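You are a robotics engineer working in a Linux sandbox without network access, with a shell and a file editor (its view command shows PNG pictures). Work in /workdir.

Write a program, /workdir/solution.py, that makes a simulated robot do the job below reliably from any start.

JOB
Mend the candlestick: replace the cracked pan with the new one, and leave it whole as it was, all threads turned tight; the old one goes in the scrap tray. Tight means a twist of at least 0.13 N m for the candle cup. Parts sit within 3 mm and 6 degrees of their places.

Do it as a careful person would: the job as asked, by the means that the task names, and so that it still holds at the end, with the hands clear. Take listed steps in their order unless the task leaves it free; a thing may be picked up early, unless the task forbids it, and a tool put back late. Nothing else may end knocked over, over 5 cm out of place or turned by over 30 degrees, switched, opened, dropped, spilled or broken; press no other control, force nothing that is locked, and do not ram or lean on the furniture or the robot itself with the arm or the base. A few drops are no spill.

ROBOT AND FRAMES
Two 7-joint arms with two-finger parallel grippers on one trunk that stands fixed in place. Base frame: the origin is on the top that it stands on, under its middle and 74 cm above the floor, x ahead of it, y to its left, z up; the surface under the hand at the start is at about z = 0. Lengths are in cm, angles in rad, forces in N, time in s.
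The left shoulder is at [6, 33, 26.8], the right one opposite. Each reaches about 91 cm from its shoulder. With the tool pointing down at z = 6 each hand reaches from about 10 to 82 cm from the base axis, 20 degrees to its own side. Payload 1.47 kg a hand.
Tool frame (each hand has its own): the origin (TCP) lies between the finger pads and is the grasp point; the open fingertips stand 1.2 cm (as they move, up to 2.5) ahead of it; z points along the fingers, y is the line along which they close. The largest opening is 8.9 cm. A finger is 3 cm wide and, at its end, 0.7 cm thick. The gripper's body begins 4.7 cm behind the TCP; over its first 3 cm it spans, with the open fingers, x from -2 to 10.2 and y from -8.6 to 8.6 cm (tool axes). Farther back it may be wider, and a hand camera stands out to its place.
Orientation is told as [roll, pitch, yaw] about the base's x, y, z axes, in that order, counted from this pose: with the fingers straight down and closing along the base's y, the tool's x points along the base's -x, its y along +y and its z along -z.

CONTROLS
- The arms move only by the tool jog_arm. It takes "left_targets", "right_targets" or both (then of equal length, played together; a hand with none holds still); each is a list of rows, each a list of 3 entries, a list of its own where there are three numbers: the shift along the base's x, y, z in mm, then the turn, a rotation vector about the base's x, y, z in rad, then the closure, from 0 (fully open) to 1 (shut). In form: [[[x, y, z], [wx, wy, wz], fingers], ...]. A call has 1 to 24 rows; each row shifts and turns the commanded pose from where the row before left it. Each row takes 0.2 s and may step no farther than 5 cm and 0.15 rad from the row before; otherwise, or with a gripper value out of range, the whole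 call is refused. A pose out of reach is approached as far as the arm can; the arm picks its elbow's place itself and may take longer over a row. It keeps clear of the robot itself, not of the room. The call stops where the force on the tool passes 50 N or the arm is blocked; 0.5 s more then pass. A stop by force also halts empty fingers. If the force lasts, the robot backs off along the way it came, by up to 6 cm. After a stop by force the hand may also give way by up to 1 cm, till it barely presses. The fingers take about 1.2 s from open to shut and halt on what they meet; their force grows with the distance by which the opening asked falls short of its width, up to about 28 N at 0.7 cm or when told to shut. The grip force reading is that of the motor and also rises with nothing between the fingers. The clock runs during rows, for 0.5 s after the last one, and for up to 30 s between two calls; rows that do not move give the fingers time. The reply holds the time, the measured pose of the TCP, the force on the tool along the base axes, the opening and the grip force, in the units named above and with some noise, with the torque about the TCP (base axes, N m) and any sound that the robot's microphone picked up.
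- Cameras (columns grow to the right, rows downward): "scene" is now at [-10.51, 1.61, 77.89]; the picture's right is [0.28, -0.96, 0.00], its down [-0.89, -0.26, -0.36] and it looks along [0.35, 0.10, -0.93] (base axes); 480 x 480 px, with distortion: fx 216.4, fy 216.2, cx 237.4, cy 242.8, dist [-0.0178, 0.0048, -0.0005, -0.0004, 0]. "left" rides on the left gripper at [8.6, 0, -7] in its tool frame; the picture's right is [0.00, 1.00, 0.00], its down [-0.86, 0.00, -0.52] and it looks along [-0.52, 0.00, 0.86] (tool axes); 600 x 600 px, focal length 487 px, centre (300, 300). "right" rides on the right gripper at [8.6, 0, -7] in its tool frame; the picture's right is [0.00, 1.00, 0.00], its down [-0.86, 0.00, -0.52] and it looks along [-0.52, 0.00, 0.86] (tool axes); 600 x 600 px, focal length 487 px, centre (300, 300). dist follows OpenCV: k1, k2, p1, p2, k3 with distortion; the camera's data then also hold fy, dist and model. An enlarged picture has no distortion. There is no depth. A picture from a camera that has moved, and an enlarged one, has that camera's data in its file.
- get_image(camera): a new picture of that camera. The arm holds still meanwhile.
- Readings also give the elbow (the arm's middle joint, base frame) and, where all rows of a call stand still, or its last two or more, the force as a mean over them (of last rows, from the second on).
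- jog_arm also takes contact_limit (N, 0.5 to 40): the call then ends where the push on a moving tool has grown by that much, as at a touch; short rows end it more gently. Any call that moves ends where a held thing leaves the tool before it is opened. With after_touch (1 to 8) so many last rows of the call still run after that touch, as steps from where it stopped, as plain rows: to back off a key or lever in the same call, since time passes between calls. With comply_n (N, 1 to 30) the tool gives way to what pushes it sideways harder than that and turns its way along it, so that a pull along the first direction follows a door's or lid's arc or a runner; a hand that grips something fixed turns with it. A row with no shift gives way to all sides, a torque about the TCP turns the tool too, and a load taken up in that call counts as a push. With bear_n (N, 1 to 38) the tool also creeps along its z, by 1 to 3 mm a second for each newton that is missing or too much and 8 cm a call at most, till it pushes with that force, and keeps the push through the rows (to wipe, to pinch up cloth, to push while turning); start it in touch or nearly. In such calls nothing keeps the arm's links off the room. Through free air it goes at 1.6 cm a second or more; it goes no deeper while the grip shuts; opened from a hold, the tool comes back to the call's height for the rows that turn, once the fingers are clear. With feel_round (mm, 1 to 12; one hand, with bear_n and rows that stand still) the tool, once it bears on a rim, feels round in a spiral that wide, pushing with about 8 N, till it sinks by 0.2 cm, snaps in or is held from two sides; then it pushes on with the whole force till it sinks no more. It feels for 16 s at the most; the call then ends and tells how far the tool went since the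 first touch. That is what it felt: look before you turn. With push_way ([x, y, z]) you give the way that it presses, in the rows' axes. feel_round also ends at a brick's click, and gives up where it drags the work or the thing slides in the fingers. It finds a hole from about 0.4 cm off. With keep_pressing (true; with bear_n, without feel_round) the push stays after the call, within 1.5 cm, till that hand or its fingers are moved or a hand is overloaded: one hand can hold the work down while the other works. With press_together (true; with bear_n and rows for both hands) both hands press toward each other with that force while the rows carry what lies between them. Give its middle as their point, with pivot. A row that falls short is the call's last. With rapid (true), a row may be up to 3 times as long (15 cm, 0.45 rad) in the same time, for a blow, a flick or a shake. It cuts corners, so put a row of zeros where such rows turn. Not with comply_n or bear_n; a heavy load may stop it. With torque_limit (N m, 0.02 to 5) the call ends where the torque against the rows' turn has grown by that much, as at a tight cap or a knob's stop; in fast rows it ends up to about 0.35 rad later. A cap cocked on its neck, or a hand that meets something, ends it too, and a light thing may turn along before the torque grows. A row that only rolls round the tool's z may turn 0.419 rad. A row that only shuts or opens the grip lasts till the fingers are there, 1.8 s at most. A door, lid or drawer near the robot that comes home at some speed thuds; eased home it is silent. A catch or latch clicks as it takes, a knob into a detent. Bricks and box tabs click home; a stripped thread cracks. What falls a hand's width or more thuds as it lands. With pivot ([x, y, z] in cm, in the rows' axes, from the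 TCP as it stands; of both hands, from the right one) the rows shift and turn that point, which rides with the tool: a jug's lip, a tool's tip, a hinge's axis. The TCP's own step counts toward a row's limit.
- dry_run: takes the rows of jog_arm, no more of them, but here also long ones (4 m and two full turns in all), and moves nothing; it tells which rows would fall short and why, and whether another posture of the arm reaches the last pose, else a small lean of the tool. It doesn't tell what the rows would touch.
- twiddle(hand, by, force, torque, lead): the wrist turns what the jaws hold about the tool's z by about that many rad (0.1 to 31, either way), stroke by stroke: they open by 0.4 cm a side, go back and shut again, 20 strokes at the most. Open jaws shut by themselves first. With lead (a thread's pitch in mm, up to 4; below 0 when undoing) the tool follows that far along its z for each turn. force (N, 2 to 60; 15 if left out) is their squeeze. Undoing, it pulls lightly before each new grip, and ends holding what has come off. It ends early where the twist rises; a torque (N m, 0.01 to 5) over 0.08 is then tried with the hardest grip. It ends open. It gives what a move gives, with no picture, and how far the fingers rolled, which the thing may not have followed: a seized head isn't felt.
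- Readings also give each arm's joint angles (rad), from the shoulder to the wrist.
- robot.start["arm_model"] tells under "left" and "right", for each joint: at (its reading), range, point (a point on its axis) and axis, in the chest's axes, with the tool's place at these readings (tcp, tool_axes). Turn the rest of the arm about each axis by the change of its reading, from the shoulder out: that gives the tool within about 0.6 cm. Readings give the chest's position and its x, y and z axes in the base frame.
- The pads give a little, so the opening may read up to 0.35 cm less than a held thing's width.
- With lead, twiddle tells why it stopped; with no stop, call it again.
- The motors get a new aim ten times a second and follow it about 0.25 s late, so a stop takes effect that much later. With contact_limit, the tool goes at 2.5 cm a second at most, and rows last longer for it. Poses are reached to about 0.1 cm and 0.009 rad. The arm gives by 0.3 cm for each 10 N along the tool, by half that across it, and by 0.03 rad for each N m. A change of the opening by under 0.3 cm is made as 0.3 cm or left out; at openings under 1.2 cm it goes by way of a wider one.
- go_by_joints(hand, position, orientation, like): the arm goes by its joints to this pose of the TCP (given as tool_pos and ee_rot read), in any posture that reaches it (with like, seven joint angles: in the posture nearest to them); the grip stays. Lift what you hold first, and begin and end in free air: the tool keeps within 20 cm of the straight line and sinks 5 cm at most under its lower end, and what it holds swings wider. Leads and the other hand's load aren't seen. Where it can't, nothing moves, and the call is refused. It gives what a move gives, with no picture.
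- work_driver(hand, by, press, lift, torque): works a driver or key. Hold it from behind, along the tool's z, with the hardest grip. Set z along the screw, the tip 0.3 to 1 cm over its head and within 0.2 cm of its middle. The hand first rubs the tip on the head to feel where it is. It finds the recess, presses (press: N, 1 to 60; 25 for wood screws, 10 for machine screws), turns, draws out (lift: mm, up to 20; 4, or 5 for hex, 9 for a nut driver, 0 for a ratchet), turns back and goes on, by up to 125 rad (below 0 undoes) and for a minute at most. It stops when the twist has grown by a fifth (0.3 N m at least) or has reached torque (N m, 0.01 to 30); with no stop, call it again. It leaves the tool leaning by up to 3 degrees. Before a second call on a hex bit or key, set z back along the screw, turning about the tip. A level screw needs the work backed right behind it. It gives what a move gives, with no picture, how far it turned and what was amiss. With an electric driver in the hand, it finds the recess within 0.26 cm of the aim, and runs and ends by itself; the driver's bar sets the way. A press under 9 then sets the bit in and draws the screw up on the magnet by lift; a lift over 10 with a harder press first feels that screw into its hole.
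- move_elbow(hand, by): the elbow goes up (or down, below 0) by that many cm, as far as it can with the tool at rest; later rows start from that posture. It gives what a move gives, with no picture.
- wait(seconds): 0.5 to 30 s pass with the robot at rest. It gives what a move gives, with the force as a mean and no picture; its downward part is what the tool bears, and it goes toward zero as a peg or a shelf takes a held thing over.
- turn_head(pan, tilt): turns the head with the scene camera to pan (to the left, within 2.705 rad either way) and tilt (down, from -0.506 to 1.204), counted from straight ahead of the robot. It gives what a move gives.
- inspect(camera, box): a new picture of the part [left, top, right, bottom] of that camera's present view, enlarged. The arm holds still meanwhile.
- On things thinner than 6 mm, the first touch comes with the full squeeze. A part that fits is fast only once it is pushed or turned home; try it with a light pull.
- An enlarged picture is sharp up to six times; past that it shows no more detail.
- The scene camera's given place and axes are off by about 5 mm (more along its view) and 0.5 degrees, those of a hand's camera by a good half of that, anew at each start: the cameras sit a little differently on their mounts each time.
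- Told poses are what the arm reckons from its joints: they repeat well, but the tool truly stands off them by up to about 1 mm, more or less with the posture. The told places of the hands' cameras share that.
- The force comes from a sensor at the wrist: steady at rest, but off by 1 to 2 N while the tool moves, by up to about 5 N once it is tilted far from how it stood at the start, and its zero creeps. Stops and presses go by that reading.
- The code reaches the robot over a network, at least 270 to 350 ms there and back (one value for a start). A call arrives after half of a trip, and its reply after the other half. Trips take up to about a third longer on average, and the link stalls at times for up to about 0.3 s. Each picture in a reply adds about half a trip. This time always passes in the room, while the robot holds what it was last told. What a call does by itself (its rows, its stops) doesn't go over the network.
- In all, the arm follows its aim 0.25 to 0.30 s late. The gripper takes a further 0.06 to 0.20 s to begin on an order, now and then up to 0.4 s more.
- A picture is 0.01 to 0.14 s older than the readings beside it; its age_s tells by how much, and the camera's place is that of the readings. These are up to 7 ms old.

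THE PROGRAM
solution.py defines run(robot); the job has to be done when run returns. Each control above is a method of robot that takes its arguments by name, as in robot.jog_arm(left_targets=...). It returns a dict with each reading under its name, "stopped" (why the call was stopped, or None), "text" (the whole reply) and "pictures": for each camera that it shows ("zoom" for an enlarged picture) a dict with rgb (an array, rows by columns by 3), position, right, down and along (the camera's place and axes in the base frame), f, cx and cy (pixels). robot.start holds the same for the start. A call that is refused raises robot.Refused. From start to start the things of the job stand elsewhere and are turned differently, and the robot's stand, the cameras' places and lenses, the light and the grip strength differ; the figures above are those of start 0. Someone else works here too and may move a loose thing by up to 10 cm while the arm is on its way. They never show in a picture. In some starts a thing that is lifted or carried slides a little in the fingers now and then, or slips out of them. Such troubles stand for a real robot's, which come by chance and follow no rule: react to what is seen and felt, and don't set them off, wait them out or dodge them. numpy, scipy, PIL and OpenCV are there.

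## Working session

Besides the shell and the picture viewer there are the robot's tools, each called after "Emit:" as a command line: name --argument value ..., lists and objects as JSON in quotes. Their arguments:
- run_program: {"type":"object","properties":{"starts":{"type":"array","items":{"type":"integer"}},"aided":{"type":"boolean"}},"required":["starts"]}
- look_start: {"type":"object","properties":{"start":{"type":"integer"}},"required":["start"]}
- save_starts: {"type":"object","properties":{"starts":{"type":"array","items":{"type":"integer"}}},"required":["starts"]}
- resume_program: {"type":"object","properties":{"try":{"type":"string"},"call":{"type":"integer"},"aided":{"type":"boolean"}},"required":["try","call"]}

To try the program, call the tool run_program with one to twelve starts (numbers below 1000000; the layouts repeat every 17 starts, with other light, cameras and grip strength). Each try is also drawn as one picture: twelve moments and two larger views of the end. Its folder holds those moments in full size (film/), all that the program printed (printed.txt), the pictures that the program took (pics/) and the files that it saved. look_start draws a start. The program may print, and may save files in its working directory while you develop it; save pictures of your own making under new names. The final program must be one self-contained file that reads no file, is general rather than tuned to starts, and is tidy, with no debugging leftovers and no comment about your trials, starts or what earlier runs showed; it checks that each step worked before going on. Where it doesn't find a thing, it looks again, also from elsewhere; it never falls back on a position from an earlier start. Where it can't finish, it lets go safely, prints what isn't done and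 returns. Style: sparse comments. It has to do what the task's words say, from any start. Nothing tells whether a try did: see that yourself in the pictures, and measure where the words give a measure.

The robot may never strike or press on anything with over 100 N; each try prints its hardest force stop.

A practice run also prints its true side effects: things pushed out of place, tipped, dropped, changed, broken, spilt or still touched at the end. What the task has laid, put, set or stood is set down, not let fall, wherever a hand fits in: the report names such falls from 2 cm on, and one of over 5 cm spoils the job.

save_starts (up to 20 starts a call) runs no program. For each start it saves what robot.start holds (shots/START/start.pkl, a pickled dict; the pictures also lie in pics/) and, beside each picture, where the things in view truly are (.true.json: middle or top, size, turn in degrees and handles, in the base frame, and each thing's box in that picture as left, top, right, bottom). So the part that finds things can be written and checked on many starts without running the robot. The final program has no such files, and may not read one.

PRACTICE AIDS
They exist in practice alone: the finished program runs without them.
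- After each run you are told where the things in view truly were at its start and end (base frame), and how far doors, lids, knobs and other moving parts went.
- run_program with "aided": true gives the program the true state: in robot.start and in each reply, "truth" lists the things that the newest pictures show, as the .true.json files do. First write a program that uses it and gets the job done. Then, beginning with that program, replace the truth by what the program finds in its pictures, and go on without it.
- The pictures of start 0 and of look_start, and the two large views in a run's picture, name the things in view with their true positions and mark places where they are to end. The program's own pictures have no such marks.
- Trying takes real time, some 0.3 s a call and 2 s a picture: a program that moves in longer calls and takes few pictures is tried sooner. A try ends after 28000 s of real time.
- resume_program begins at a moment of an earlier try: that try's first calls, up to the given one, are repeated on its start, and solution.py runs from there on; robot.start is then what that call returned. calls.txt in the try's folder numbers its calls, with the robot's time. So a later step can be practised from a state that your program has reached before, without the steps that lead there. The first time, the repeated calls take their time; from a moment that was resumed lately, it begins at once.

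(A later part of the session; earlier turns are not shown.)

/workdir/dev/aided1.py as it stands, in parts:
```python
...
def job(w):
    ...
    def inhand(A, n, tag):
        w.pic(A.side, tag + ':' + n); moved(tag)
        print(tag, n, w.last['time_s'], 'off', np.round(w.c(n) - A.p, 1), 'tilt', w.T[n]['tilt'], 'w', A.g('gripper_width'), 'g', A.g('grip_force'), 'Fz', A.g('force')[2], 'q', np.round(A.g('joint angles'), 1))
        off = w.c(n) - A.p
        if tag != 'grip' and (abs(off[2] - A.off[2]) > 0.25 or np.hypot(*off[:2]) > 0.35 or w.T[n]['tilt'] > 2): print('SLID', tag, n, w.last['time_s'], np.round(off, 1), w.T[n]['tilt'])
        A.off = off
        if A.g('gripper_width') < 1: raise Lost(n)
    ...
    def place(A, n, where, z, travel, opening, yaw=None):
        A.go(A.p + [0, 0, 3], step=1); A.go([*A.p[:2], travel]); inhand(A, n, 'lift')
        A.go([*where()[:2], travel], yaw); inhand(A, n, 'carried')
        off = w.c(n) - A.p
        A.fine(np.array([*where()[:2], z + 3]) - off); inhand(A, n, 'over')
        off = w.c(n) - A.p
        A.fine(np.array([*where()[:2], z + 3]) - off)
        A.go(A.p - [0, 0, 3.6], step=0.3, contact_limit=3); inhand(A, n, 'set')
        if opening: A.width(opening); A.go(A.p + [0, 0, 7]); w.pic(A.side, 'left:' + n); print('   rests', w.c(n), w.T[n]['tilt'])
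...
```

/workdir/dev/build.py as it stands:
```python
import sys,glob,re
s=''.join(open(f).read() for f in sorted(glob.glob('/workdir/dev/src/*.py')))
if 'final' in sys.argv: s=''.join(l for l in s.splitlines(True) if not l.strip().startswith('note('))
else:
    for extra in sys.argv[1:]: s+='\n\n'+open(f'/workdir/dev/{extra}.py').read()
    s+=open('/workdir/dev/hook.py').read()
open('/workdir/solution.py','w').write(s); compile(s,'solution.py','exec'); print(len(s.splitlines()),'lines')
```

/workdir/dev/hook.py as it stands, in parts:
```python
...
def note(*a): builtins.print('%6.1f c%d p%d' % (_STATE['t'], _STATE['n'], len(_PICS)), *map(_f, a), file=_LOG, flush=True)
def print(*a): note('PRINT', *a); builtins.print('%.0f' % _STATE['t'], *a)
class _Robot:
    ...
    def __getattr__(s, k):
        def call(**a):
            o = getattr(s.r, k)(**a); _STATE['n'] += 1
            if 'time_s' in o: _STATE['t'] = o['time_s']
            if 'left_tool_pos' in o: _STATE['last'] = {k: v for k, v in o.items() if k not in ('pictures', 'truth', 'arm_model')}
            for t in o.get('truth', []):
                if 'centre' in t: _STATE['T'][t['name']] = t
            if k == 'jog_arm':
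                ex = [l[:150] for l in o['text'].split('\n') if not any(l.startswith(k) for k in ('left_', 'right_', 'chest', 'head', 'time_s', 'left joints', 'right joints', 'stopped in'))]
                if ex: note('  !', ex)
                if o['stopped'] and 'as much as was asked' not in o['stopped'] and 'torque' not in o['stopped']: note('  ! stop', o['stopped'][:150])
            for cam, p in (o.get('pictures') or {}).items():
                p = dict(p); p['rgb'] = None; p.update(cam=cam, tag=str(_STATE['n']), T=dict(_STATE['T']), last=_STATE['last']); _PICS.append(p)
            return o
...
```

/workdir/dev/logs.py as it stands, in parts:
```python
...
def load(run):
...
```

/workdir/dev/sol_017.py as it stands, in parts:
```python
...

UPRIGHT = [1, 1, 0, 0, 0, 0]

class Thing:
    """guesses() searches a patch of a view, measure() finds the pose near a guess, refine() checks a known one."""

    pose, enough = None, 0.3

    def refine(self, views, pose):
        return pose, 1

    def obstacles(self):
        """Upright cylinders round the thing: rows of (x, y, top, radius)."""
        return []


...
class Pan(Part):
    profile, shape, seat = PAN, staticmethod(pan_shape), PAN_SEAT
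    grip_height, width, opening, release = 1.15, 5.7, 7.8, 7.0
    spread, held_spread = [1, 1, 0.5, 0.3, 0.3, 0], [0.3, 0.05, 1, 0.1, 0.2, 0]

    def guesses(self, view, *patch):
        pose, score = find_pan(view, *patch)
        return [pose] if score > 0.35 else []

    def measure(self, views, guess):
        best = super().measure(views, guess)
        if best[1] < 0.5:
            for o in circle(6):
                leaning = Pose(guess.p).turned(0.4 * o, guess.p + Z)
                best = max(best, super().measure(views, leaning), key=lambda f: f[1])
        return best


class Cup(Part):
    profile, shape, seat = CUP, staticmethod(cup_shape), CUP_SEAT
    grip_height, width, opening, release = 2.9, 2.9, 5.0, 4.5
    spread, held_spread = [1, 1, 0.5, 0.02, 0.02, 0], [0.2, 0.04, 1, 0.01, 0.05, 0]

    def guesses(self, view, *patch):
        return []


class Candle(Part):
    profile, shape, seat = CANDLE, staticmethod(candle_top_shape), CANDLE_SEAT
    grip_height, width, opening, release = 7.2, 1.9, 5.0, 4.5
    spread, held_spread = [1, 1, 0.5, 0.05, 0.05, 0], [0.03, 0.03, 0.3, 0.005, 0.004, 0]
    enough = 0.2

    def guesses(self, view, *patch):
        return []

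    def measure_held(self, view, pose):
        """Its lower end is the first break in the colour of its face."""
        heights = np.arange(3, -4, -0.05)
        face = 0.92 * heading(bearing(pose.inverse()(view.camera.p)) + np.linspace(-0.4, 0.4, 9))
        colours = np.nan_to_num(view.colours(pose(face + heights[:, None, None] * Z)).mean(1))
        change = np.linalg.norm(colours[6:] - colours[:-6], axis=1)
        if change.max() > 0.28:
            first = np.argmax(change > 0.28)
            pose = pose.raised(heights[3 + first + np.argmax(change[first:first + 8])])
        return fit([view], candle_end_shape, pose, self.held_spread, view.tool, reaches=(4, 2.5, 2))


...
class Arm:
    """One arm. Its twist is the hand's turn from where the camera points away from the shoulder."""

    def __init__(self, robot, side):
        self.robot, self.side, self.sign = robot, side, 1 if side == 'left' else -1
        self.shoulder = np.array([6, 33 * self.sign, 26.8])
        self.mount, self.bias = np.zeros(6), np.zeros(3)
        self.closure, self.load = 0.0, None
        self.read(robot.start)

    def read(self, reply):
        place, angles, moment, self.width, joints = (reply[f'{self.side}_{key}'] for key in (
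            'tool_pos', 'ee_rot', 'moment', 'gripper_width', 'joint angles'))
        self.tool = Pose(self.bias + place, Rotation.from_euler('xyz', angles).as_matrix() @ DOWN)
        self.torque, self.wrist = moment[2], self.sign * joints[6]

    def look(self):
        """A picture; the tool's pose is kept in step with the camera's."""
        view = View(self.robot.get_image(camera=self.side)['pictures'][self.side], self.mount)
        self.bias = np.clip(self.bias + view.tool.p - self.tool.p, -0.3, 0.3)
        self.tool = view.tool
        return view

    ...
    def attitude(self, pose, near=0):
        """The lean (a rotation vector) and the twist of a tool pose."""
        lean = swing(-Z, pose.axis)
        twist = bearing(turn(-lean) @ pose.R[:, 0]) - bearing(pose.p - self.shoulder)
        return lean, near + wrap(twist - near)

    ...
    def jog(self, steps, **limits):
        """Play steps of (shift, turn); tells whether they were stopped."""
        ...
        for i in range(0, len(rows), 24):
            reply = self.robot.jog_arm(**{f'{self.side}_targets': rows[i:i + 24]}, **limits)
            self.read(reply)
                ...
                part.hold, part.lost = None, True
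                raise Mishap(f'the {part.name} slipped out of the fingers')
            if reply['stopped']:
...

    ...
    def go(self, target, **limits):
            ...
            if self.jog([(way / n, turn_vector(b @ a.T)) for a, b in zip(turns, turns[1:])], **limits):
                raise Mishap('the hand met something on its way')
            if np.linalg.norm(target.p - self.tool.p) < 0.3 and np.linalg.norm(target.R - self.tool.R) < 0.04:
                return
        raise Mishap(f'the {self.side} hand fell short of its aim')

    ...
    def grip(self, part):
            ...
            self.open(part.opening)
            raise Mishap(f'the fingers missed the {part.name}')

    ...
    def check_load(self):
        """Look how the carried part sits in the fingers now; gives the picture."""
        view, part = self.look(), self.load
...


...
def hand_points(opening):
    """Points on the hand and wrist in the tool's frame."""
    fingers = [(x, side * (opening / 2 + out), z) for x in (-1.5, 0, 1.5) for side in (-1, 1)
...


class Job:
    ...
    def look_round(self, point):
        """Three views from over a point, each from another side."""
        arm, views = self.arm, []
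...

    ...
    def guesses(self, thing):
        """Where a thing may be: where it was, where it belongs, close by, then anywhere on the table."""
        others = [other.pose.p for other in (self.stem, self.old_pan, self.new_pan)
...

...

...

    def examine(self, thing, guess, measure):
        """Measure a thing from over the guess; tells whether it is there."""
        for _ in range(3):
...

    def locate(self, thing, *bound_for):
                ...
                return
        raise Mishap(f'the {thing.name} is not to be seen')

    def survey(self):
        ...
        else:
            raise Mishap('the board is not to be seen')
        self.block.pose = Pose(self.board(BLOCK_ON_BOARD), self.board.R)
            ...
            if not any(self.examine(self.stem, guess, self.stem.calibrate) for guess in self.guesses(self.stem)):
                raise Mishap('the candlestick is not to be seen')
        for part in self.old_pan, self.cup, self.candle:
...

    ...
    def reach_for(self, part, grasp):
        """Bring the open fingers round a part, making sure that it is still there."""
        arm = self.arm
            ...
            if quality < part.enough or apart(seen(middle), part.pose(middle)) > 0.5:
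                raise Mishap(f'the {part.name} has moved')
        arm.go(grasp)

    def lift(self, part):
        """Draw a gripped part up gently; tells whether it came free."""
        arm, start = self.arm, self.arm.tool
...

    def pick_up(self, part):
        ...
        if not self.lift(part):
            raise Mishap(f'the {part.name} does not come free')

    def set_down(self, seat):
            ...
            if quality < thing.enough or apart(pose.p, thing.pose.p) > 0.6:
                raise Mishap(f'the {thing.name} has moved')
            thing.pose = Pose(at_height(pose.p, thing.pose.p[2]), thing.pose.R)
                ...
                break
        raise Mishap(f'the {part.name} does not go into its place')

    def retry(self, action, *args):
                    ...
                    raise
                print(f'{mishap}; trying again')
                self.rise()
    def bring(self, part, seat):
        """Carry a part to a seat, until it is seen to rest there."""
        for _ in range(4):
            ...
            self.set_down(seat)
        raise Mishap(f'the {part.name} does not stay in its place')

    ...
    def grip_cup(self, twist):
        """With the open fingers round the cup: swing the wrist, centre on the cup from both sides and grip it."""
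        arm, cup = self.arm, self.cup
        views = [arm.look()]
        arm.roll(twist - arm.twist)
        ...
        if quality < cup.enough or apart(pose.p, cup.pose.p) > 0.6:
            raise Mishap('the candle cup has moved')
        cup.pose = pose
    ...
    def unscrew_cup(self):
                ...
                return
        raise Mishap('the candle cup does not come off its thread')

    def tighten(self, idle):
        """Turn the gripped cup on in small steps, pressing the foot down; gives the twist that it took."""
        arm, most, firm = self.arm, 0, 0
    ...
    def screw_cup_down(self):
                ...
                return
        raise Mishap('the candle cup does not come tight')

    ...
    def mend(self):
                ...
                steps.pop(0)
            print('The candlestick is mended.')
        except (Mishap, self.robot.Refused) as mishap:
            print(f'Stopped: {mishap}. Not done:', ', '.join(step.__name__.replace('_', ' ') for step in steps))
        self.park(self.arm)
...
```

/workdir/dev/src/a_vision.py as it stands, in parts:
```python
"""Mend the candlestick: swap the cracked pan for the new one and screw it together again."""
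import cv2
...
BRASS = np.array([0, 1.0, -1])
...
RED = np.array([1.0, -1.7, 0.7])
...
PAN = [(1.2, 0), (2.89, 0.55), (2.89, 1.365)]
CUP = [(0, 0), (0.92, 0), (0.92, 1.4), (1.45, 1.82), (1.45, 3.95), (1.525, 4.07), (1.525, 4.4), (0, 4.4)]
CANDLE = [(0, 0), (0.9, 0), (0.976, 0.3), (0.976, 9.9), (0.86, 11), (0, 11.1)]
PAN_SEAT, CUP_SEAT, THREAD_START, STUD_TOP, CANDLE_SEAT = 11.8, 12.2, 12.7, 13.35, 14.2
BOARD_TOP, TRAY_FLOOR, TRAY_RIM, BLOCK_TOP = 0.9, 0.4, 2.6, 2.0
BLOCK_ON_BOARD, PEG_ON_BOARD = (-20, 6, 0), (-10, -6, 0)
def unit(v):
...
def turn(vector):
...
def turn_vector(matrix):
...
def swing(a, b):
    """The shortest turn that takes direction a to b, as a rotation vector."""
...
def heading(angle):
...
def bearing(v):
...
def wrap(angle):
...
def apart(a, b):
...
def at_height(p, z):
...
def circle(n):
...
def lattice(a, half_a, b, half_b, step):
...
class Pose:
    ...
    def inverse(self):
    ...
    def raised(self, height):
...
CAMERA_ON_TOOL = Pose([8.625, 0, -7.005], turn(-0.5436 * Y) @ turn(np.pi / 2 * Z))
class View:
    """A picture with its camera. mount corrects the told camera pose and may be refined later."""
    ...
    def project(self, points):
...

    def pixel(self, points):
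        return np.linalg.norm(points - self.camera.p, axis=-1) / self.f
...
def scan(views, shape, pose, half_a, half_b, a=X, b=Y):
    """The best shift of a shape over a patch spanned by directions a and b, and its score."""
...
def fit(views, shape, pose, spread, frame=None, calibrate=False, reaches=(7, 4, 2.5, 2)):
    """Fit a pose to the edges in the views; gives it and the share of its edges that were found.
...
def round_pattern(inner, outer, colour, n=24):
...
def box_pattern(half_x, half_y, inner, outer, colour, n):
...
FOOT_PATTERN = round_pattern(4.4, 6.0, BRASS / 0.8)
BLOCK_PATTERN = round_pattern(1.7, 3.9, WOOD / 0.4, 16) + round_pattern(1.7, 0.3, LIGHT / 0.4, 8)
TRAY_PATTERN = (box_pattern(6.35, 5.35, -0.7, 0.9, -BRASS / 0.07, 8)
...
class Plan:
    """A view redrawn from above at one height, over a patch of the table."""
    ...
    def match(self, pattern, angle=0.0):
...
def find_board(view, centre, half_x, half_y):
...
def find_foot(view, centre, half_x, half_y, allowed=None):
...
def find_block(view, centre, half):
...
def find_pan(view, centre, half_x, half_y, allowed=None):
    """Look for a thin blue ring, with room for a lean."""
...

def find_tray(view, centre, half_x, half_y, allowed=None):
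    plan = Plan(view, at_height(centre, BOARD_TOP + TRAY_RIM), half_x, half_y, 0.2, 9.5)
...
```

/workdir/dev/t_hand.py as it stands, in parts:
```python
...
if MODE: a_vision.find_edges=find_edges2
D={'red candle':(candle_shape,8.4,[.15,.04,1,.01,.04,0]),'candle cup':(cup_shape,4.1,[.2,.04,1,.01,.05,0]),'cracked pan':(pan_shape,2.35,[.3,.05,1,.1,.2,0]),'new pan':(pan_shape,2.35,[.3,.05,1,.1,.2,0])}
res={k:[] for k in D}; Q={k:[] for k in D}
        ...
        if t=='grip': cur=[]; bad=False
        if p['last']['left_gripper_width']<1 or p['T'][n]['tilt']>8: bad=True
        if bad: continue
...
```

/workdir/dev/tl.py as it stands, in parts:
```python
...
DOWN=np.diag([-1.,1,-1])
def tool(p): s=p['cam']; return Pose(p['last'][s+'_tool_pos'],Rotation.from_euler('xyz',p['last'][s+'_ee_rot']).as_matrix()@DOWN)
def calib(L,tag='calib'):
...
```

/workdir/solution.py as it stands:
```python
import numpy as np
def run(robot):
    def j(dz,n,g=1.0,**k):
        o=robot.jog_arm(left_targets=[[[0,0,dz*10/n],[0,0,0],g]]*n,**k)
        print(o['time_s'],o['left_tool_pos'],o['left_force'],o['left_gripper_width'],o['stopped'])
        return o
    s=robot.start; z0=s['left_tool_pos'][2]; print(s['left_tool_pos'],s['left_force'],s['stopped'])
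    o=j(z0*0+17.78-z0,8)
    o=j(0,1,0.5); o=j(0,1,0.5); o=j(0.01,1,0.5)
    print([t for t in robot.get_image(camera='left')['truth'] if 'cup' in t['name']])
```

```bash
cd /workdir; python - <<'EOF'
s=open('dev/src/a_vision.py').read()
s=s.replace("BLOCK_PATTERN = ","CUP_PATTERN = round_pattern(0.6, 3.6, BRASS / 0.8)\nBLOCK_PATTERN = ",1)
s=s.replace('''def find_tray(''','''def find_cup(view, centre, half_x, half_y, allowed=None):
    plan = Plan(view, at_height(centre, BOARD_TOP + 2), half_x, half_y, 0.25, 4)
    return plan.best(plan.match(CUP_PATTERN), allowed)


def find_red(view, centre, half_x, half_y, allowed=None):
    """The points of the largest red patch."""
    plan = Plan(view, at_height(centre, BOARD_TOP + 1), half_x, half_y, 0.2, 0)
    red = (np.nan_to_num(plan.colours @ RED) > 0.45) & (allowed(plan.points) if allowed else True)
    count, labels = cv2.connectedComponents(red.astype(np.uint8))
    return max((plan.points[labels == i] for i in range(1, count)), key=len, default=[])


def find_tray(''')
open('dev/src/a_vision.py','w').write(s)
EOF
cat > dev/src/b_things.py <<'EOF'


UPRIGHT = [1, 1, 0, 0, 0, 0]


def best_of(results):
    return max(results, key=lambda result: result[1])


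class Thing:
    """guesses() searches a patch of a view, measure() finds the pose near a guess, refine() checks a known one."""

    pose, enough = None, 0.3

    def refine(self, views, pose):
        return pose, 1

    def obstacles(self):
        """Upright cylinders round the thing: rows of (x, y, top, radius)."""
        return []


class Spot(Thing):
    name = 'board'

    def __init__(self, place):
        self.pose = Pose(at_height(place, BOARD_TOP))


class Stem(Thing):
    name = 'candlestick'

    def __init__(self, parts):
        self.parts = parts

    def guesses(self, view, *patch):
        pose, score = find_foot(view, *patch)
        return [pose] if score > 0.4 else []

    def measure(self, views, guess):
        return self.refine(views, Pose(np.median([find_foot(view, guess.p, 3, 3)[0].p for view in views], 0)))

    def calibrate(self, views, guess):
        """Measure the whole candlestick together with how the camera sits on its hand."""
        views[0].mount[:] = 0
        pose = Pose(np.median([find_foot(view, guess.p, 3, 3)[0].p for view in views], 0))
        for shape in foot_shape, candlestick_shape:
            pose, quality = fit(views, shape, pose, UPRIGHT, calibrate=True, reaches=(12, 8, 4, 3, 2))
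        return pose, quality

    def refine(self, views, pose):
        pose, quality = fit(views, foot_shape, pose, UPRIGHT)
        if sum(part.mounted for part in self.parts) == 1:
            by_stud, seen = fit(views, stud_shape, pose, np.multiply(UPRIGHT, 0.1), reaches=(5, 3, 2))
            note('stud', by_stud.p - pose.p, seen)
            pose = by_stud if seen > 0.3 else pose
        return pose, quality

    def covers(self, places, eye):
        """Which places are seen on the stem or behind it."""
        ray = (eye - places) / (eye - places)[..., 2:]
        return np.any([apart(places + (z - places[..., 2:]) * ray, self.pose.p) < radius
                       for z, radius in ((1.5, 4.8), (4, 2.6), (7, 2.2), (10, 2.2), (13.5, 1.5))], 0)

    def obstacles(self):
        return [[*self.pose((0, 0, top)), radius] for top, radius in ((1, 5.2), (STUD_TOP, 2.9))]


class Block(Thing):
    name = 'wooden block'

    def guesses(self, view, centre, *_):
        return [Pose(find_block(view, self.pose.p, 8)[0], self.pose.R)]

    def measure(self, views, guess):
        place = np.median([find_block(view, guess.p, 3)[0] for view in views], 0)
        return fit(views, block_shape, Pose(place, guess.R), [1, 1, 0, 0, 0, 0.1], reaches=(10, 6, 3, 2))

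    def obstacles(self):
        return [[*self.pose(BLOCK_TOP * Z), 3.1]]


class Tray(Thing):
    name, enough = 'scrap tray', 0.55

    def guesses(self, view, *patch):
        pose, score = find_tray(view, *patch)
        return [pose] if score > 0.4 else []

    def measure(self, views, guess):
        found = [find_tray(view, guess.p, 4, 4) for view in views]
        best, score = best_of(found)
        alike = [pose.p for pose, _ in found if apart(pose.p, best.p) < 1.5]
        note('tray', [(f[0].p[:2], f[1]) for f in found])
        return Pose(np.mean(alike, 0), best.R), score * (len(alike) > 1)

    def obstacles(self):
        return [[*self.pose(a + TRAY_RIM * Z), 0.3] for a, _, _ in box_pattern(6.35, 5.35, 0, 0, None, 8)]


class Part(Thing):
    """A loose round part. While it is carried, hold is its pose in the tool's frame."""

    hold, lost = None, False

    def __init__(self, name):
        self.name = name
        self.radius, self.height = np.max(self.profile, 0)

    @property
    def mounted(self):
        return bool(self.pose and not self.hold and not self.lost and self.pose.p[2] > PAN_SEAT)

    @property
    def pitch(self):
        """How far its top is turned from the wrist toward the camera."""
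        return np.arctan2(self.hold.axis[0], -self.hold.axis[2])

    def middle(self, pose):
        return pose((0, 0, self.height / 2))

    def laid(self, middle, direction):
        """Its pose lying on the board with its top that way."""
        return Pose(at_height(middle, BOARD_TOP + self.radius) - self.height / 2 * direction, turn(swing(Z, direction)))

    def measure(self, views, guess):
        best = self.refine(views, scan(views, self.shape_at(guess), guess, 2, 2)[0])
        if best[1] < 0.55:
            scans = [scan(views, self.shape_at(pose), pose, 2, 2) for pose in self.alternatives(views, guess)]
            scans.sort(key=lambda result: -result[1])
            best = best_of([best] + [self.refine(views, pose) for pose, _ in scans[:4]])
        return best

    def shape_at(self, pose):
        return self.shape

    def refine(self, views, pose):
        spread = [1, 1, 0.5, 0.2, 0.2, 0.2] if pose.lean > 0.1 else [1, 1, 0.5, self.wobble, self.wobble, 0]
        return fit(views, self.shape_at(pose), pose, spread, Pose(self.middle(pose)), reaches=(12, 8, 4, 2.5, 2))

    def measure_held(self, view, pose):
        """It may have slid between the pads, and turned there."""
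        tool, results = view.tool, []
        for angle in 0, 0.12, -0.12, 0.25, -0.25:
            turned = pose.turned(angle * tool.R[:, 1], self.middle(pose))
            start, _ = scan([view], self.shape, turned, 0.6, 1.8, tool.R[:, 0], tool.axis)
            results.append(fit([view], self.shape, start, self.held_spread, Pose(self.middle(start), tool.R)))
            if results[0][1] > 0.6:
                break
        return best_of(results)

    def obstacles(self):
        return [[*self.pose((0, 0, h)) + self.radius * np.sin(self.pose.lean) * Z, self.radius]
                for h in np.linspace(0, self.height, int(self.height) + 1)]


class Pan(Part):
    profile, shape, seat = PAN, staticmethod(pan_shape), PAN_SEAT
    grip_height, width, opening, release = 1.15, 5.7, 7.8, 7.0
    wobble, held_spread = 0.3, [0.3, 0.05, 1, 0.1, 0.2, 0]

    def guesses(self, view, *patch):
        pose, score = find_pan(view, *patch)
        return [pose] if score > 0.35 else []

    def alternatives(self, views, guess):
        return [Pose(guess.p).turned(0.4 * o, guess.p + Z) for o in circle(8)]


class Cup(Part):
    profile, shape, seat = CUP, staticmethod(cup_shape), CUP_SEAT
    grip_height, width, opening, release = 2.9, 2.9, 5.0, 4.5
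    wobble, held_spread = 0.03, [0.2, 0.04, 1, 0.01, 0.05, 0]

    def guesses(self, view, *patch):
        place, score = find_cup(view, *patch)
        note('blob', place, score)
        return [Pose(at_height(place, BOARD_TOP))] if score > 0.5 else []

    def alternatives(self, views, guess):
        middle = self.middle(guess)
        return [Pose(at_height(middle, BOARD_TOP))] + [self.laid(middle, o) for o in circle(16)]


class Candle(Part):
    profile, shape, seat = CANDLE, staticmethod(candle_shape), CANDLE_SEAT
    grip_height, width, opening, release = 7.2, 1.9, 5.0, 4.5
    wobble, held_spread = 0.05, [0.03, 0.03, 0.3, 0.005, 0.004, 0]

    def guesses(self, view, *patch):
        """A red streak is the candle lying either way round, or standing at the streak's near end."""
        points = find_red(view, *patch)
        if len(points) < 50:
            return []
        middle = points.mean(0)
        along = np.linalg.svd(points - middle, full_matrices=False)[2][0]
        near = points[np.argmin(apart(points, view.camera.p))]
        return [self.laid(middle, along), self.laid(middle, -along), Pose(at_height(near, BOARD_TOP))]

    def alternatives(self, views, guess):
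        return [pose for view in views for pose in self.guesses(view, self.middle(guess), 9, 9)]

    def shape_at(self, pose):
        return candle_shape if pose.lean > LYING else candle_top_shape

    def measure_held(self, view, pose):
        """Its lower end is the first break in the colour of its face."""
        heights = np.arange(3, -4.5, -0.05)
        face = 0.92 * heading(bearing(pose.inverse()(view.camera.p)) + np.linspace(-0.4, 0.4, 9))
        colours = np.nan_to_num(view.colours(pose(face + heights[:, None, None] * Z)).mean(1))
        change = np.linalg.norm(colours[6:] - colours[:-6], axis=1)
        if change.max() > 0.28:
            first = np.argmax(change > 0.28)
            pose = pose.raised(heights[3 + first + np.argmax(change[first:first + 8])])
        return fit([view], candle_end_shape, pose, self.held_spread, view.tool, reaches=(4, 2.5, 2))


class Seat:
    """Where a part is to rest: so high on a thing, below a rim or tip that it passes on the way."""

    def __init__(self, thing, height, rim=0.0, slack=0.3):
        self.thing, self.height, self.rim, self.slack = thing, height, rim, slack

    @property
    def place(self):
        return self.thing.pose(self.height * Z)

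    def holds(self, part):
        return (apart(part.pose.p, self.place) < self.slack and part.pose.lean < 0.08
                and part.pose.p[2] - self.place[2] < 0.25)


class Aside(Seat):
    """A place to keep a part meanwhile; anywhere off the stem will do."""

    def holds(self, part):
        return not part.mounted
EOF
sed -i 's/^UPRIGHT = \[1, 1, 0, 0, 0, 0\]/UPRIGHT = [1, 1, 0, 0, 0, 0]\nLYING = 0.7/' dev/src/b_things.py
cat > dev/src/c_arm.py <<'EOF'


DOWN = np.diag([-1.0, 1, -1])
NONE = np.zeros(3)
FULL_OPENING, WRIST_LENGTH = 8.88, 24.7
NEAREST, FARTHEST = 24, 69


class Mishap(Exception):
    pass


class OutOfReach(Mishap):
    pass


def kept_from(point, centre, least, most=np.inf):
    way = at_height(point - centre, 0)
    return point + unit(way) * (np.clip(np.linalg.norm(way), least, most) - np.linalg.norm(way))


class Arm:
    """One arm. Its twist is the hand's turn from where the camera points away from the shoulder."""

    def __init__(self, robot, side):
        self.robot, self.side, self.sign = robot, side, 1 if side == 'left' else -1
        self.shoulder = np.array([6, 33 * self.sign, 26.8])
        self.mount, self.bias = np.zeros(6), np.zeros(3)
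        self.closure, self.load, self.caution = 0.0, None, {}
        self.read(robot.start)

    def read(self, reply):
        place, angles, moment, self.width, joints, self.elbow = (reply[f'{self.side}_{key}'] for key in (
            'tool_pos', 'ee_rot', 'moment', 'gripper_width', 'joint angles', 'elbow'))
        self.tool = Pose(self.bias + place, Rotation.from_euler('xyz', angles).as_matrix() @ DOWN)
        self.torque, self.wrist = moment[2], self.sign * joints[6]

    def look(self):
        """A picture; the tool's pose is kept in step with the camera's."""
        view = View(self.robot.get_image(camera=self.side)['pictures'][self.side], self.mount)
        self.bias = np.clip(self.bias + view.tool.p - self.tool.p, -0.3, 0.3)
        self.tool = view.tool
        return view

    def reaches(self, point):
        return NEAREST <= apart(point, self.shoulder) <= FARTHEST

    def vantage(self, point):
        """The nearest place where the hand can turn freely."""
        point = kept_from(kept_from(point, NONE, 18), self.shoulder * [1, -1, 1], 28)
        return kept_from(point, self.shoulder, NEAREST + 1, FARTHEST)

    def pose(self, place, twist, pitch=0.0):
        """A tool pose; a positive pitch raises the camera's side."""
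        return Pose(place, turn((twist + bearing(place - self.shoulder) + np.pi) * Z) @ turn(pitch * Y) @ DOWN)

    def attitude(self, pose, near=0):
        """The lean (a rotation vector) and the twist of a tool pose."""
        lean = swing(-Z, pose.axis)
        twist = bearing(turn(-lean) @ pose.R[:, 0]) - bearing(pose.p - self.shoulder)
        return lean, near + wrap(twist - near)

    @property
    def twist(self):
        return self.attitude(self.tool, self.wrist)[1]

    def steps(self, start, target, coarse=False):
        """Steps of (shift, turn) between two tool poses, turning the way that the wrist has room for."""
        ends = []
        for pose in start, target:
            lean, twist = self.attitude(pose, self.wrist if pose is self.tool else 0)
            ends.append([*lean, twist + bearing(pose.p - self.shoulder)])
        way, change = target.p - start.p, np.subtract(*ends)
        n = int(max(np.linalg.norm(way) / 4, (np.linalg.norm(change[:3]) + abs(change[3])) / 0.14)) + 1
        n = min(n, 8) if coarse else n
        turns = [turn(row[:3]) @ turn(row[3] * Z) for row in np.linspace(*ends, n + 1)]
        return [(way / n, turn_vector(b @ a.T)) for a, b in zip(turns, turns[1:])]

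    def rows(self, steps):
        return {f'{self.side}_targets': [[(10 * way).tolist(), vector.tolist(), self.closure] for way, vector in steps]}

    def can_pass(self, *poses):
        steps = [step for a, b in zip((self.tool, *poses), poses) for step in self.steps(a, b, coarse=True)]
        return 'fall short' not in self.robot.dry_run(**self.rows(steps))['text']

    def jog(self, steps, **limits):
        """Play the steps; tells whether they were stopped. After an unforeseen stop the arm goes on gently."""
        for i in range(0, len(steps), 24):
            reply = self.robot.jog_arm(**self.rows(steps[i:i + 24]), **(limits or self.caution))
            self.read(reply)
            if self.load and self.width < 0.8:
                part, self.load = self.load, None
                part.hold, part.lost = None, True
                raise Mishap(f'the {part.name} slipped out of the fingers')
            if reply['stopped']:
                self.caution = self.caution if limits else {'contact_limit': 10}
                return True
        return False

    def shift(self, way, step=4.0, **limits):
        n = int(np.linalg.norm(way) / step) + 1
        return self.jog([(way / n, NONE)] * n, **limits)

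    def roll(self, angle, rise=0.0, step=0.4, **limits):
        n = int(abs(angle) / step) + 1
        return self.jog([(rise / n * Z, angle / n * Z)] * n, **limits)

    def go(self, target, **limits):
        if apart(target.p, self.tool.p) > 5:
            self.raise_elbow()
        for _ in range(3):
            if self.jog(self.steps(self.tool, target), **limits):
                raise Mishap('the hand met something on its way')
            if np.linalg.norm(target.p - self.tool.p) < 0.3 and np.linalg.norm(target.R - self.tool.R) < 0.04:
                return
        raise OutOfReach(f'the {self.side} hand fell short of its aim')

    def raise_elbow(self):
        """An elbow that has strayed sideways would swing wide on a long move."""
        across = unit(np.cross(Z, self.tool.p - WRIST_LENGTH * self.tool.axis - self.shoulder))
        if abs(across @ (self.elbow - self.shoulder)) > 4:
            note('elbow', across @ (self.elbow - self.shoulder))
            self.read(self.robot.move_elbow(hand=self.side, by=20))
            note('elbow now', across @ (self.elbow - self.shoulder))

    def open(self, width):
        if self.load:
            self.load.pose, self.load.hold, self.load = self.tool @ self.load.hold, None, None
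        self.closure = 1 - width / FULL_OPENING
        self.jog([(NONE, NONE)])

    def grip(self, part):
        self.closure = 1.0
        self.jog([(NONE, NONE)])
        if abs(self.width - part.width) > 0.45:
            self.open(part.opening)
            raise Mishap(f'the fingers missed the {part.name}')

    def carry(self, part):
        """The pads have centred the gripped part between them."""
        hold = self.tool.inverse() @ part.pose
        self.load, part.hold = part, Pose(hold.p * [1, 0, 1], turn(swing(hold.axis, hold.axis * [1, 0, 1])) @ hold.R)

    def check_load(self):
        """Look how the carried part sits in the fingers now; gives the picture."""
        view, part = self.look(), self.load
        if abs(part.pitch) < LYING:
            pose, quality = part.measure_held(view, self.tool @ part.hold)
            if quality > part.enough:
                part.hold = self.tool.inverse() @ pose
            note('held', part.name, part.hold.p, np.degrees(part.pitch), quality, self.width)
        return view

    def load_met(self, height):
        """The load's end has touched at this height, so there it lies on the camera's line of sight."""
        part, eye = self.load, (self.tool @ CAMERA_ON_TOOL).p
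        pose = self.tool @ part.hold
        end = eye + (pose.p - eye) * (height - eye[2]) / (pose.p[2] - eye[2])
        axis = at_height(part.middle(pose) - end, part.height / 2)
        part.hold = self.tool.inverse() @ Pose(end, turn(swing(pose.axis, axis)) @ pose.R)
EOF
cat > dev/src/d_job.py <<'EOF'


MIDDLE = np.array([29.0, 0, 0])
TWISTS = np.linspace(-2.3, 2.3, 47)
STROKE, THREAD_LEAD = 3.2, 0.125
TIGHT = 0.22
NUDGES = [NONE, NONE, NONE, *0.12 * circle(4), *0.22 * circle(6)]
# The mast, and each arm's pedestal and shoulder: (x, y, top, radius).
ROBOT = [[0, 0, 80, 6], [6, 33, 2, 8], [6, -33, 2, 8], [6, 33, 45, 13], [6, -33, 45, 13]]


def hand_points(opening):
    """Points on the hand and wrist in the tool's frame."""
    fingers = [(x, side * (opening / 2 + out), z) for x in (-1.5, 0, 1.5) for side in (-1, 1)
               for out, z in ((0, 2.2), (0.7, 2.2), (1.5, 0), (2.5, -2.5), (4.2, -4.7))]
    camera = [(x, y, z) for x in (-2, 2, 5, 8, 10.3) for y in (-2.2, 0, 2.2) for z in (-5, -8)]
    wrist = [5.5 * o - z * Z for o in circle(8) for z in (10, 15, 20, 25, 30)]
    return np.array(fingers + camera + wrist, float)


class Job:
    def __init__(self, robot):
        self.robot, self.arms = robot, [Arm(robot, 'left'), Arm(robot, 'right')]
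        self.arm, self.board = self.arms[0], None
        self.parts = [Pan('cracked pan'), Pan('new pan'), Cup('candle cup'), Candle('candle')]
        self.old_pan, self.new_pan, self.cup, self.candle = self.parts
        self.stem, self.block, self.tray = Stem(self.parts), Block(), Tray()

    # Moving about

    def stack(self):
        return [self.stem] + [part for part in self.parts if part.mounted]

    def obstacles(self, *but):
        rows = ROBOT + [[*self.board(np.add(PEG_ON_BOARD, 1.3 * Z)), 0.5]]
        for thing in self.stem, self.block, self.tray, *self.parts:
            if thing not in but and thing is not self.arm.load:
                rows += thing.obstacles()
        return np.array(rows)

    def clearance(self, points, obstacles):
        """The least room between the points and the obstacles, or the leaflet behind the board."""
        room = np.maximum(apart(points[:, None], obstacles[:, :3]) - obstacles[:, 3], points[:, 2:] - obstacles[:, 2])
        _, depth, height = self.board.inverse()(points).T
        return min(room.min(), np.maximum(15.5 + 0.2 * height - depth, height - 27).min())

    def roomiest(self, poses, opening, *but):
        """Of these tool poses, one in reach with room for the hand and little twist."""
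        points, obstacles = hand_points(opening), self.obstacles(*but)

        def merit(pose):
            return min(self.clearance(pose(points), obstacles), 3) - 0.2 * abs(self.arm.attitude(pose)[1])
        tried = []
        for pose in sorted(poses, key=merit, reverse=True):
            if all(np.linalg.norm(pose.R - other.R) > 0.4 for other in tried) and merit(pose) > -2.5:
                note('room', merit(pose), self.arm.attitude(pose)[1])
                if self.arm.can_pass(self.over(pose), pose):
                    return pose
                tried.append(pose)
        raise OutOfReach(f'the {self.arm.side} hand has no way there')

    def cruise_height(self):
        if self.candle.mounted or self.candle.lost or not self.candle.pose:
            top = CANDLE_SEAT + self.candle.height + 0.7
        else:
            top = THREAD_START + self.cup.height if self.cup.mounted or self.cup.lost else STUD_TOP
        hang = np.linalg.norm(self.arm.load.hold.p) if self.arm.load else 0
        return BOARD_TOP + top + 3 + max(hang, 2.5)

    def over(self, pose):
        return Pose(at_height(pose.p, self.cruise_height()), pose.R)

    def rise(self):
        if self.arm.tool.p[2] < self.cruise_height() - 0.5:
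            self.arm.shift((self.cruise_height() - self.arm.tool.p[2]) * Z)

    def travel(self, pose):
        self.rise()
        self.arm.go(self.over(pose))

    def park(self, arm):
        rest = arm.pose(np.array([28, 54 * arm.sign, 38.0]), -0.8 * arm.sign)
        if apart(arm.tool.p, rest.p) > 1:
            if arm is self.arm:
                self.rise()
            arm.go(rest)

    def use(self, arm):
        if arm is not self.arm and not self.arm.load:
            self.park(self.arm)
            self.arm = arm

    # Finding things

    def scene_view(self):
        for arm in self.arms:
            self.park(arm)
        u, v = View(self.robot.start['pictures']['scene'], np.zeros(6)).project(MIDDLE).astype(int).tolist()
        reply = self.robot.inspect(camera='scene', box=[u - 105, v - 105, u + 105, v + 105])
        return View(reply['pictures']['zoom'], np.zeros(6))

    def look_round(self, point):
        """Three views from over a point, each from another side."""
        arm = self.arm
        first = np.copysign(STROKE / 2, arm.twist)
        self.travel(arm.pose(arm.vantage(point), first))
        views = [arm.look()]
        for _ in range(2):
            arm.roll(-first)
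            views.append(arm.look())
        return views

    def overviews(self):
        yield self.scene_view()
        for y in 0, 18, -18:
            yield from self.look_round(MIDDLE + y * Y)

    def on_board(self, places, margin):
        x, y, _ = np.moveaxis(self.board.inverse()(places), -1, 0)
        return (abs(x) < 27 + margin) & (y > -13 - margin) & (y < 13 + min(margin, 4))

    def search(self, thing, view, *patch):
        """Guesses from one view, leaving out what is known to be something else."""
        def allowed(places):
            free = self.on_board(places, 14)
            if thing is self.cup:
                free &= ~self.stem.covers(places, view.camera.p) & (apart(places, self.block.pose.p) > 3)
            for pan in self.old_pan, self.new_pan:
                if isinstance(thing, Pan) and pan is not thing:
                    free &= apart(places, view.seen_at(pan.pose.p + Z, BOARD_TOP + 1.2)) > 4
            return free
        return thing.guesses(view, *patch, allowed)

    def guesses(self, thing):
        """Where a thing may be: where it was, where it belongs, close by, then anywhere on the table."""
        last = thing.pose
        yield last
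        if thing in self.parts and (thing.mounted or thing.lost):
            self.locate(self.stem)
            yield self.stem.pose.raised(thing.seat)
        for view in self.look_round(last.p):
            yield from self.search(thing, view, last.p, 14, 14)
        for view in self.overviews():
            yield from self.search(thing, view, MIDDLE, 22, 44)

    def examine(self, thing, guess, measure):
        """Measure a thing from over the guess; tells whether it is there."""
        for _ in range(3):
            pose, quality = measure(self.look_round(thing.middle(guess)), guess)
            note('examine', thing.name, pose.p, np.degrees(pose.lean), quality, pose.p - guess.p)
            if quality < thing.enough:
                return False
            if apart(thing.middle(pose), thing.middle(guess)) < 2:
                thing.pose, thing.lost = pose, False
                return True
            guess = pose
        return False

    def locate(self, thing, *bound_for):
        """Find a thing with an arm that reaches it and, if it can, where it is bound for."""
        for guess in self.guesses(thing):
            points = (thing.middle(guess), *bound_for)
            self.use(max(self.arms, key=lambda arm: [arm.reaches(point) for point in points]))
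            if self.examine(thing, guess, thing.measure):
                return
        raise Mishap(f'the {thing.name} is not to be seen')

    def survey(self):
        for view in self.overviews():
            self.board, score = find_board(view, MIDDLE, 14, 18)
            if score > 0.5:
                break
        else:
            raise Mishap('the board is not to be seen')
        self.block.pose = Pose(self.board(BLOCK_ON_BOARD), self.board.R)
        self.stem.pose = find_foot(view, MIDDLE, 22, 40, lambda p: self.on_board(p, 4))[0]
        self.tray.pose = find_tray(view, MIDDLE, 22, 40, lambda p: self.on_board(p, 8))[0]
        self.new_pan.pose = find_pan(view, MIDDLE, 22, 40,
                                     lambda p: self.on_board(p, 8) & (apart(p, self.stem.pose.p) > 6))[0]
        for arm in reversed(self.arms):
            self.use(arm)
            if not any(self.examine(self.stem, guess, self.stem.calibrate) for guess in self.guesses(self.stem)):
                raise Mishap('the candlestick is not to be seen')
        for part in self.old_pan, self.cup, self.candle:
            part.pose = self.stem.pose.raised(part.seat)

    # Taking and placing

    def free_spot(self):
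        obstacles = self.obstacles()
        places = self.board(lattice(X, 22, Y, 8, 1).reshape(-1, 3))
        room = (apart(places[:, None], obstacles[:, :3]) - obstacles[:, 3] - 0.3 * obstacles[:, 2].clip(0, 15)).min(1)
        handy = 15 - abs(apart(places, self.arm.shoulder) - 45)
        return Aside(Spot(places[np.argmax(room + handy.clip(None, 0))]), 0)

    def grasp(self, part, twist, pitch=0.0):
        """The tool pose that takes a part, with the fingertips clear of what it rests on."""
        point, pose = part.pose((0, 0, part.grip_height)), self.arm.pose(NONE, 0)
        pose = self.arm.pose(point, twist, pitch)
        place = point - 1.2 * pose.axis
        if part.pose.lean > 0.15:
            floor = max(BOARD_TOP if self.on_board(point, 3) else 0, part.pose.p[2] - part.radius)
            place[2] = max(place[2], floor + 0.15 + part.tips * np.cos(pitch) + 1.5 * abs(np.sin(pitch)))
        return Pose(place, pose.R)

    def grasps(self, part):
        """A leaning part is taken across its lean; a lying one slantwise from its top, to be stood up."""
        if part.pose.lean < 0.15:
            return [[self.grasp(part, twist) for twist in TWISTS]]
        ahead = bearing(part.pose.axis) - bearing(part.pose((0, 0, part.grip_height)) - self.arm.shoulder)
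        ways = [(wrap(ahead), -0.6), (wrap(ahead), -0.3)] if part.pose.lean > LYING else [(wrap(ahead), 0)]
        return [[self.grasp(part, *way)] for way in ways + [(wrap(ahead + np.pi), 0)] if abs(way[0]) < 2.6]

    def reach_for(self, part, grasp):
        """Bring the open fingers round a part, making sure that it is still there."""
        arm = self.arm
        self.rise()
        arm.open(part.opening)
        self.travel(grasp)
        above = grasp + max(3, (part.height - part.grip_height) * part.pose.axis[2] + 2.5) * Z
        for pose in (above, grasp) if above.p[2] < arm.tool.p[2] - 2 else (grasp,):
            arm.go(pose, contact_limit=5)
            seen, quality = part.refine([arm.look()], part.pose)
            note('reach', part.name, seen.p - part.pose.p, quality, arm.tool.p - pose.p)
            if quality < 0.2 or apart(part.middle(seen), part.middle(part.pose)) > 0.6:
                raise Mishap(f'the {part.name} has moved')
        arm.go(grasp)

    def lift(self, part):
        """Draw a gripped part up gently; tells whether it came free."""
        arm, start = self.arm, self.arm.tool.p[2]
        arm.carry(part)
        for _ in range(2):
            if not arm.shift((start + 1 - arm.tool.p[2]) * Z, 0.1, contact_limit=4):
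                arm.shift(2 * Z, 0.5)
                self.rise()
                arm.check_load()
                return True
        arm.shift((start - arm.tool.p[2]) * Z, 0.1, contact_limit=3)
        arm.open(part.release)
        return False

    def pick_up(self, part):
        choices = self.grasps(part)
        for poses in choices:
            try:
                grasp = self.roomiest(poses, part.opening, *(self.stack() if part.mounted else [part]))
                break
            except OutOfReach:
                if poses is choices[-1]:
                    raise
        self.reach_for(part, grasp)
        self.arm.grip(part)
        if not self.lift(part):
            raise Mishap(f'the {part.name} does not come free')

    def set_down(self, seat, lay=False):
        """Lower the load onto a seat by feel, upright or lying, and let go once it rests there."""
        arm, part, thing = self.arm, self.arm.load, seat.thing
        if not isinstance(thing, Spot):
            self.locate(thing)
        arm.check_load()

        def underside(tool):
            pose = tool @ part.hold
            return part.middle(pose) - part.radius * Z if lay else pose.p

        def tool_at(twist, height=0.0):
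            pose = arm.pose(seat.place, twist, part.pitch - lay * np.copysign(np.pi / 2, part.pitch))
            return pose + (seat.place + height * Z - underside(pose))

        twists = TWISTS[abs(TWISTS) > 1.3] if lay else TWISTS
        poses = [tool_at(twist) for twist in twists]
        twist = twists[poses.index(self.roomiest(poses, part.release, *self.stack() if thing in self.stack() else []))]
        self.travel(tool_at(twist))
        for nudge in NUDGES if seat.rim else NUDGES[:2]:
            arm.go(tool_at(twist, seat.rim + 2.5), contact_limit=5)
            view = arm.check_load()
            if abs(part.pitch) < LYING:
                pose, quality = thing.refine([view], thing.pose)
                note('aim', thing.name, pose.p - thing.pose.p, quality)
                if quality < 0.2 or apart(pose.p, thing.pose.p) > 0.6:
                    raise Mishap(f'the {thing.name} has moved')
                thing.pose = Pose(at_height(pose.p, thing.pose.p[2]), thing.pose.R)
            for _ in range(2):
                arm.go(tool_at(twist, seat.rim + 0.5) + nudge, contact_limit=5)
                arm.look()
            touched = arm.shift(-(seat.rim + 2.5) * Z, 0.2, contact_limit=3)
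            short = underside(arm.tool)[2] - seat.place[2]
            note('lowered', part.name, touched, short, underside(arm.tool) - seat.place)
            if touched and short < max(0.3, 0.35 * seat.rim) and (short > -0.3 or thing is not self.tray):
                arm.open(part.release)
                arm.shift(2 * Z, 0.5)
                self.rise()
                return
            if touched and seat.rim:
                arm.load_met(seat.place[2] + seat.rim)
            arm.shift((seat.rim + 1.5 - min(short, seat.rim)) * Z)
        raise Mishap(f'the {part.name} does not go into its place')

    def put_down(self):
        """Leave the load on a free spot as it was found."""
        if self.arm.load:
            self.set_down(self.free_spot(), lay=abs(self.arm.load.pitch) > LYING)

    def bring(self, part, seat):
        """Carry a part to a seat, until it is seen to rest there."""
        for _ in range(6):
            if not self.arm.load:
                self.locate(part, seat.place)
                note('holds', part.name, part.pose.p - seat.place, np.degrees(part.pose.lean))
                if seat.holds(part):
                    return
                self.pick_up(part)
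            if part.pitch < -LYING:
                self.put_down()
            elif part.pitch > LYING and part is not self.candle:
                self.set_down(self.free_spot())
            else:
                self.set_down(seat)
        raise Mishap(f'the {part.name} does not stay in its place')

    # The thread

    def grip_cup(self, twist):
        """With the open fingers round the cup: swing the wrist, centre on the cup from both sides and grip it.

        Gives the wrist's torque reading with empty fingers."""
        arm, cup = self.arm, self.cup
        views = [arm.look()]
        arm.roll(twist - arm.twist)
        pose, quality = cup.refine(views + [arm.look()], cup.pose)
        note('cup', pose.p - self.stem.pose.p, np.degrees(pose.lean), quality, arm.torque)
        if quality < cup.enough or apart(pose.p, cup.pose.p) > 0.6:
            raise Mishap('the candle cup has moved')
        cup.pose = pose
        arm.go(self.grasp(cup, twist))
        idle = arm.torque
        arm.grip(cup)
        return idle

    def unscrew_cup(self):
        arm, cup = self.arm, self.cup
        self.reach_for(cup, self.grasp(cup, STROKE / 2))
        for stroke in range(16):
            self.grip_cup(-STROKE / 2)
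            stopped = arm.roll(STROKE, THREAD_LEAD * STROKE / (2 * np.pi))
            if stopped or (cup.pose.p[2] < BOARD_TOP + THREAD_START - 0.04 and stroke < 9):
                arm.open(cup.release)
            elif self.lift(cup):
                return
        raise Mishap('the candle cup does not come off its thread')

    def tighten(self, idle):
        """Turn the gripped cup on in small steps, pressing the foot down; gives the twist that it took."""
        arm, most, firm = self.arm, 0, 0
        arm.shift(-0.25 * Z)
        for _ in range(22):
            arm.jog([(NONE, -0.045 * Z)] + [(NONE, NONE)] * 3)
            note('tighten', arm.torque - idle, arm.width)
            most = max(most, arm.torque - idle)
            firm += arm.torque - idle > 0.12
            if most > TIGHT or firm > 9:
                break
        arm.shift(0.25 * Z)
        return most

    def screw_cup_down(self):
        arm, cup, idle = self.arm, self.cup, []
        self.reach_for(cup, self.grasp(cup, -STROKE / 2))
        for _ in range(20):
            idle.append(self.grip_cup(STROKE / 2))
            stopped = arm.roll(-STROKE, -THREAD_LEAD * STROKE / (2 * np.pi), 0.14, torque_limit=0.08)
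            down = cup.pose.p[2] < BOARD_TOP + CUP_SEAT + 0.25
            twist = self.tighten(np.median(idle)) if stopped and down else 0
            arm.open(cup.release)
            if twist > 0.17:
                return
        raise Mishap('the candle cup does not come tight')

    # The steps

    def take_candle_out(self):
        self.bring(self.candle, Aside(self.block, 0, BLOCK_TOP))

    def take_cup_off(self):
        if not self.arm.load:
            self.locate(self.cup)
            if not self.cup.mounted:
                return
            self.unscrew_cup()
        self.bring(self.cup, self.free_spot())

    def scrap_old_pan(self):
        self.bring(self.old_pan, Seat(self.tray, TRAY_FLOOR, slack=2.5))

    def fit_new_pan(self):
        self.bring(self.new_pan, Seat(self.stem, PAN_SEAT, STUD_TOP - PAN_SEAT))

    def screw_cup_on(self):
        self.bring(self.cup, Seat(self.stem, THREAD_START, STUD_TOP - THREAD_START))
        self.screw_cup_down()

    def put_candle_in(self):
        depth = CANDLE_SEAT - CUP_SEAT
        self.bring(self.candle, Seat(self.cup, depth, self.cup.height - depth))

    def persist(self, step):
        for attempt in range(6):
            try:
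                if attempt and isinstance(last, OutOfReach):
                    self.put_down()
                    self.arms.reverse()
                return step()
            except Mishap as mishap:
                print(f'{mishap}'.capitalize() + '.')
                last = mishap
        raise last

    def mend(self):
        steps = [self.survey, self.take_candle_out, self.take_cup_off, self.scrap_old_pan,
                 self.fit_new_pan, self.screw_cup_on, self.put_candle_in]
        try:
            while steps:
                note('STEP', steps[0].__name__)
                self.persist(steps[0])
                steps.pop(0)
            print('The candlestick is mended.')
        except (Mishap, self.robot.Refused):
            print('Not done:', ', '.join(step.__name__.replace('_', ' ') for step in steps))
        for action in self.put_down, lambda: self.park(self.arm):
            try:
                action()
            except (Mishap, self.robot.Refused) as mishap:
                print(f'While clearing away: {mishap}.')


def run(robot):
    Job(robot).mend()
EOF
python - <<'EOF'
s=open('/workdir/dev/src/d_job.py').read()
s=s.replace("point, pose = part.pose((0, 0, part.grip_height)), self.arm.pose(NONE, 0)\n","point = part.pose((0, 0, part.grip_height))\n")
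open('/workdir/dev/src/d_job.py','w').write(s)
s=open('/workdir/dev/src/b_things.py').read()
s=s.replace("""    def refine(self, views, pose):
        return pose, 1
""","""    def refine(self, views, pose):
        return pose, 1

    def middle(self, pose):
        return pose((0, 0, self.height / 2))
""").replace("pose, enough = None, 0.3","pose, height, enough = None, 0, 0.3")
s=s.replace("""    def middle(self, pose):
        return pose((0, 0, self.height / 2))

    def laid""","    def laid")
s=s.replace("grip_height, width, opening, release = 1.15, 5.7, 7.8, 7.0","grip_height, width, opening, release, tips = 1.15, 5.7, 7.8, 7.0, 2.15")
s=s.replace("grip_height, width, opening, release = 2.9, 2.9, 5.0, 4.5","grip_height, width, opening, release, tips = 2.9, 2.9, 5.0, 4.5, 2.5")
s=s.replace("grip_height, width, opening, release = 7.2, 1.9, 5.0, 4.5","grip_height, width, opening, release, tips = 7.2, 1.9, 5.0, 4.5, 2.5")
open('/workdir/dev/src/b_things.py','w').write(s)
s=open('/workdir/dev/src/a_vision.py').read()
s=s.replace('''    def pixel(self''','''    def seen_at(self, point, height):
        """Where the line of sight through a point passes a height."""
        eye = self.camera.p
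        return eye + (point - eye) * (height - eye[2]) / (point[2] - eye[2])

    def pixel(self''')
open('/workdir/dev/src/a_vision.py','w').write(s)
EOF
python dev/build.py; grep -h " tray (" runs/017*/log.txt | cut -c1-120
```

```text
1273 lines
 282.7 c175 p62 tray (([ 26.4 -30.4] 0.750) ([ 26.6 -30.6] 0.554) ([ 26.4 -30.6] 0.762))
 289.6 c175 p62 tray (([ 22.2 -12.4] 0.752) ([ 22.4 -12.6] 0.447) ([ 22.4 -12.4] 0.637))
 289.9 c175 p62 tray (([ 19.  -12.8] 0.883) ([ 19.4 -12.4] 0.758) ([ 19.2 -12.6] 0.828))
 281.8 c168 p60 tray (([ 25.2 -23.6] 0.755) ([ 26.2 -24. ] 0.442) ([ 24.8 -23.6] 0.794))
 299.8 c182 p64 tray (([ 23.8 -21.6] 0.735) ([ 23.8 -21.6] 0.460) ([ 23.4 -21.8] 0.747))
 371.9 c235 p80 tray (([ 28.  -15.8] 0.759) ([ 27.8 -16. ] 0.558) ([ 27.6 -16. ] 0.787))
 304.0 c176 p62 tray (([ 27.8 -11. ] 0.737) ([ 27.8 -11.2] 0.472) ([ 27.6 -11.2] 0.740))
 264.7 c168 p60 tray (([23.4 -7. ] 0.696) ([23.4 -7.2] 0.491) ([23.  -7.4] 0.797))
 300.5 c176 p62 tray (([ 21.8 -11. ] 0.756) ([ 22. -11.] 0.513) ([ 21.8 -10.8] 0.723))
 272.4 c168 p60 tray (([ 21.2 -22. ] 0.785) ([ 21.4 -22.2] 0.486) ([ 21.6 -22. ] 0.661))
 302.7 c175 p62 tray (([ 21.4 -20.2] 0.772) ([ 21.4 -20.2] 0.618) ([ 21.  -20.4] 0.818))
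 307.1 c183 p64 tray (([ 26.8 -15.6] 0.693) ([ 26.8 -15.2] 0.451) ([ 27.4 -15.6] 0.579))
```

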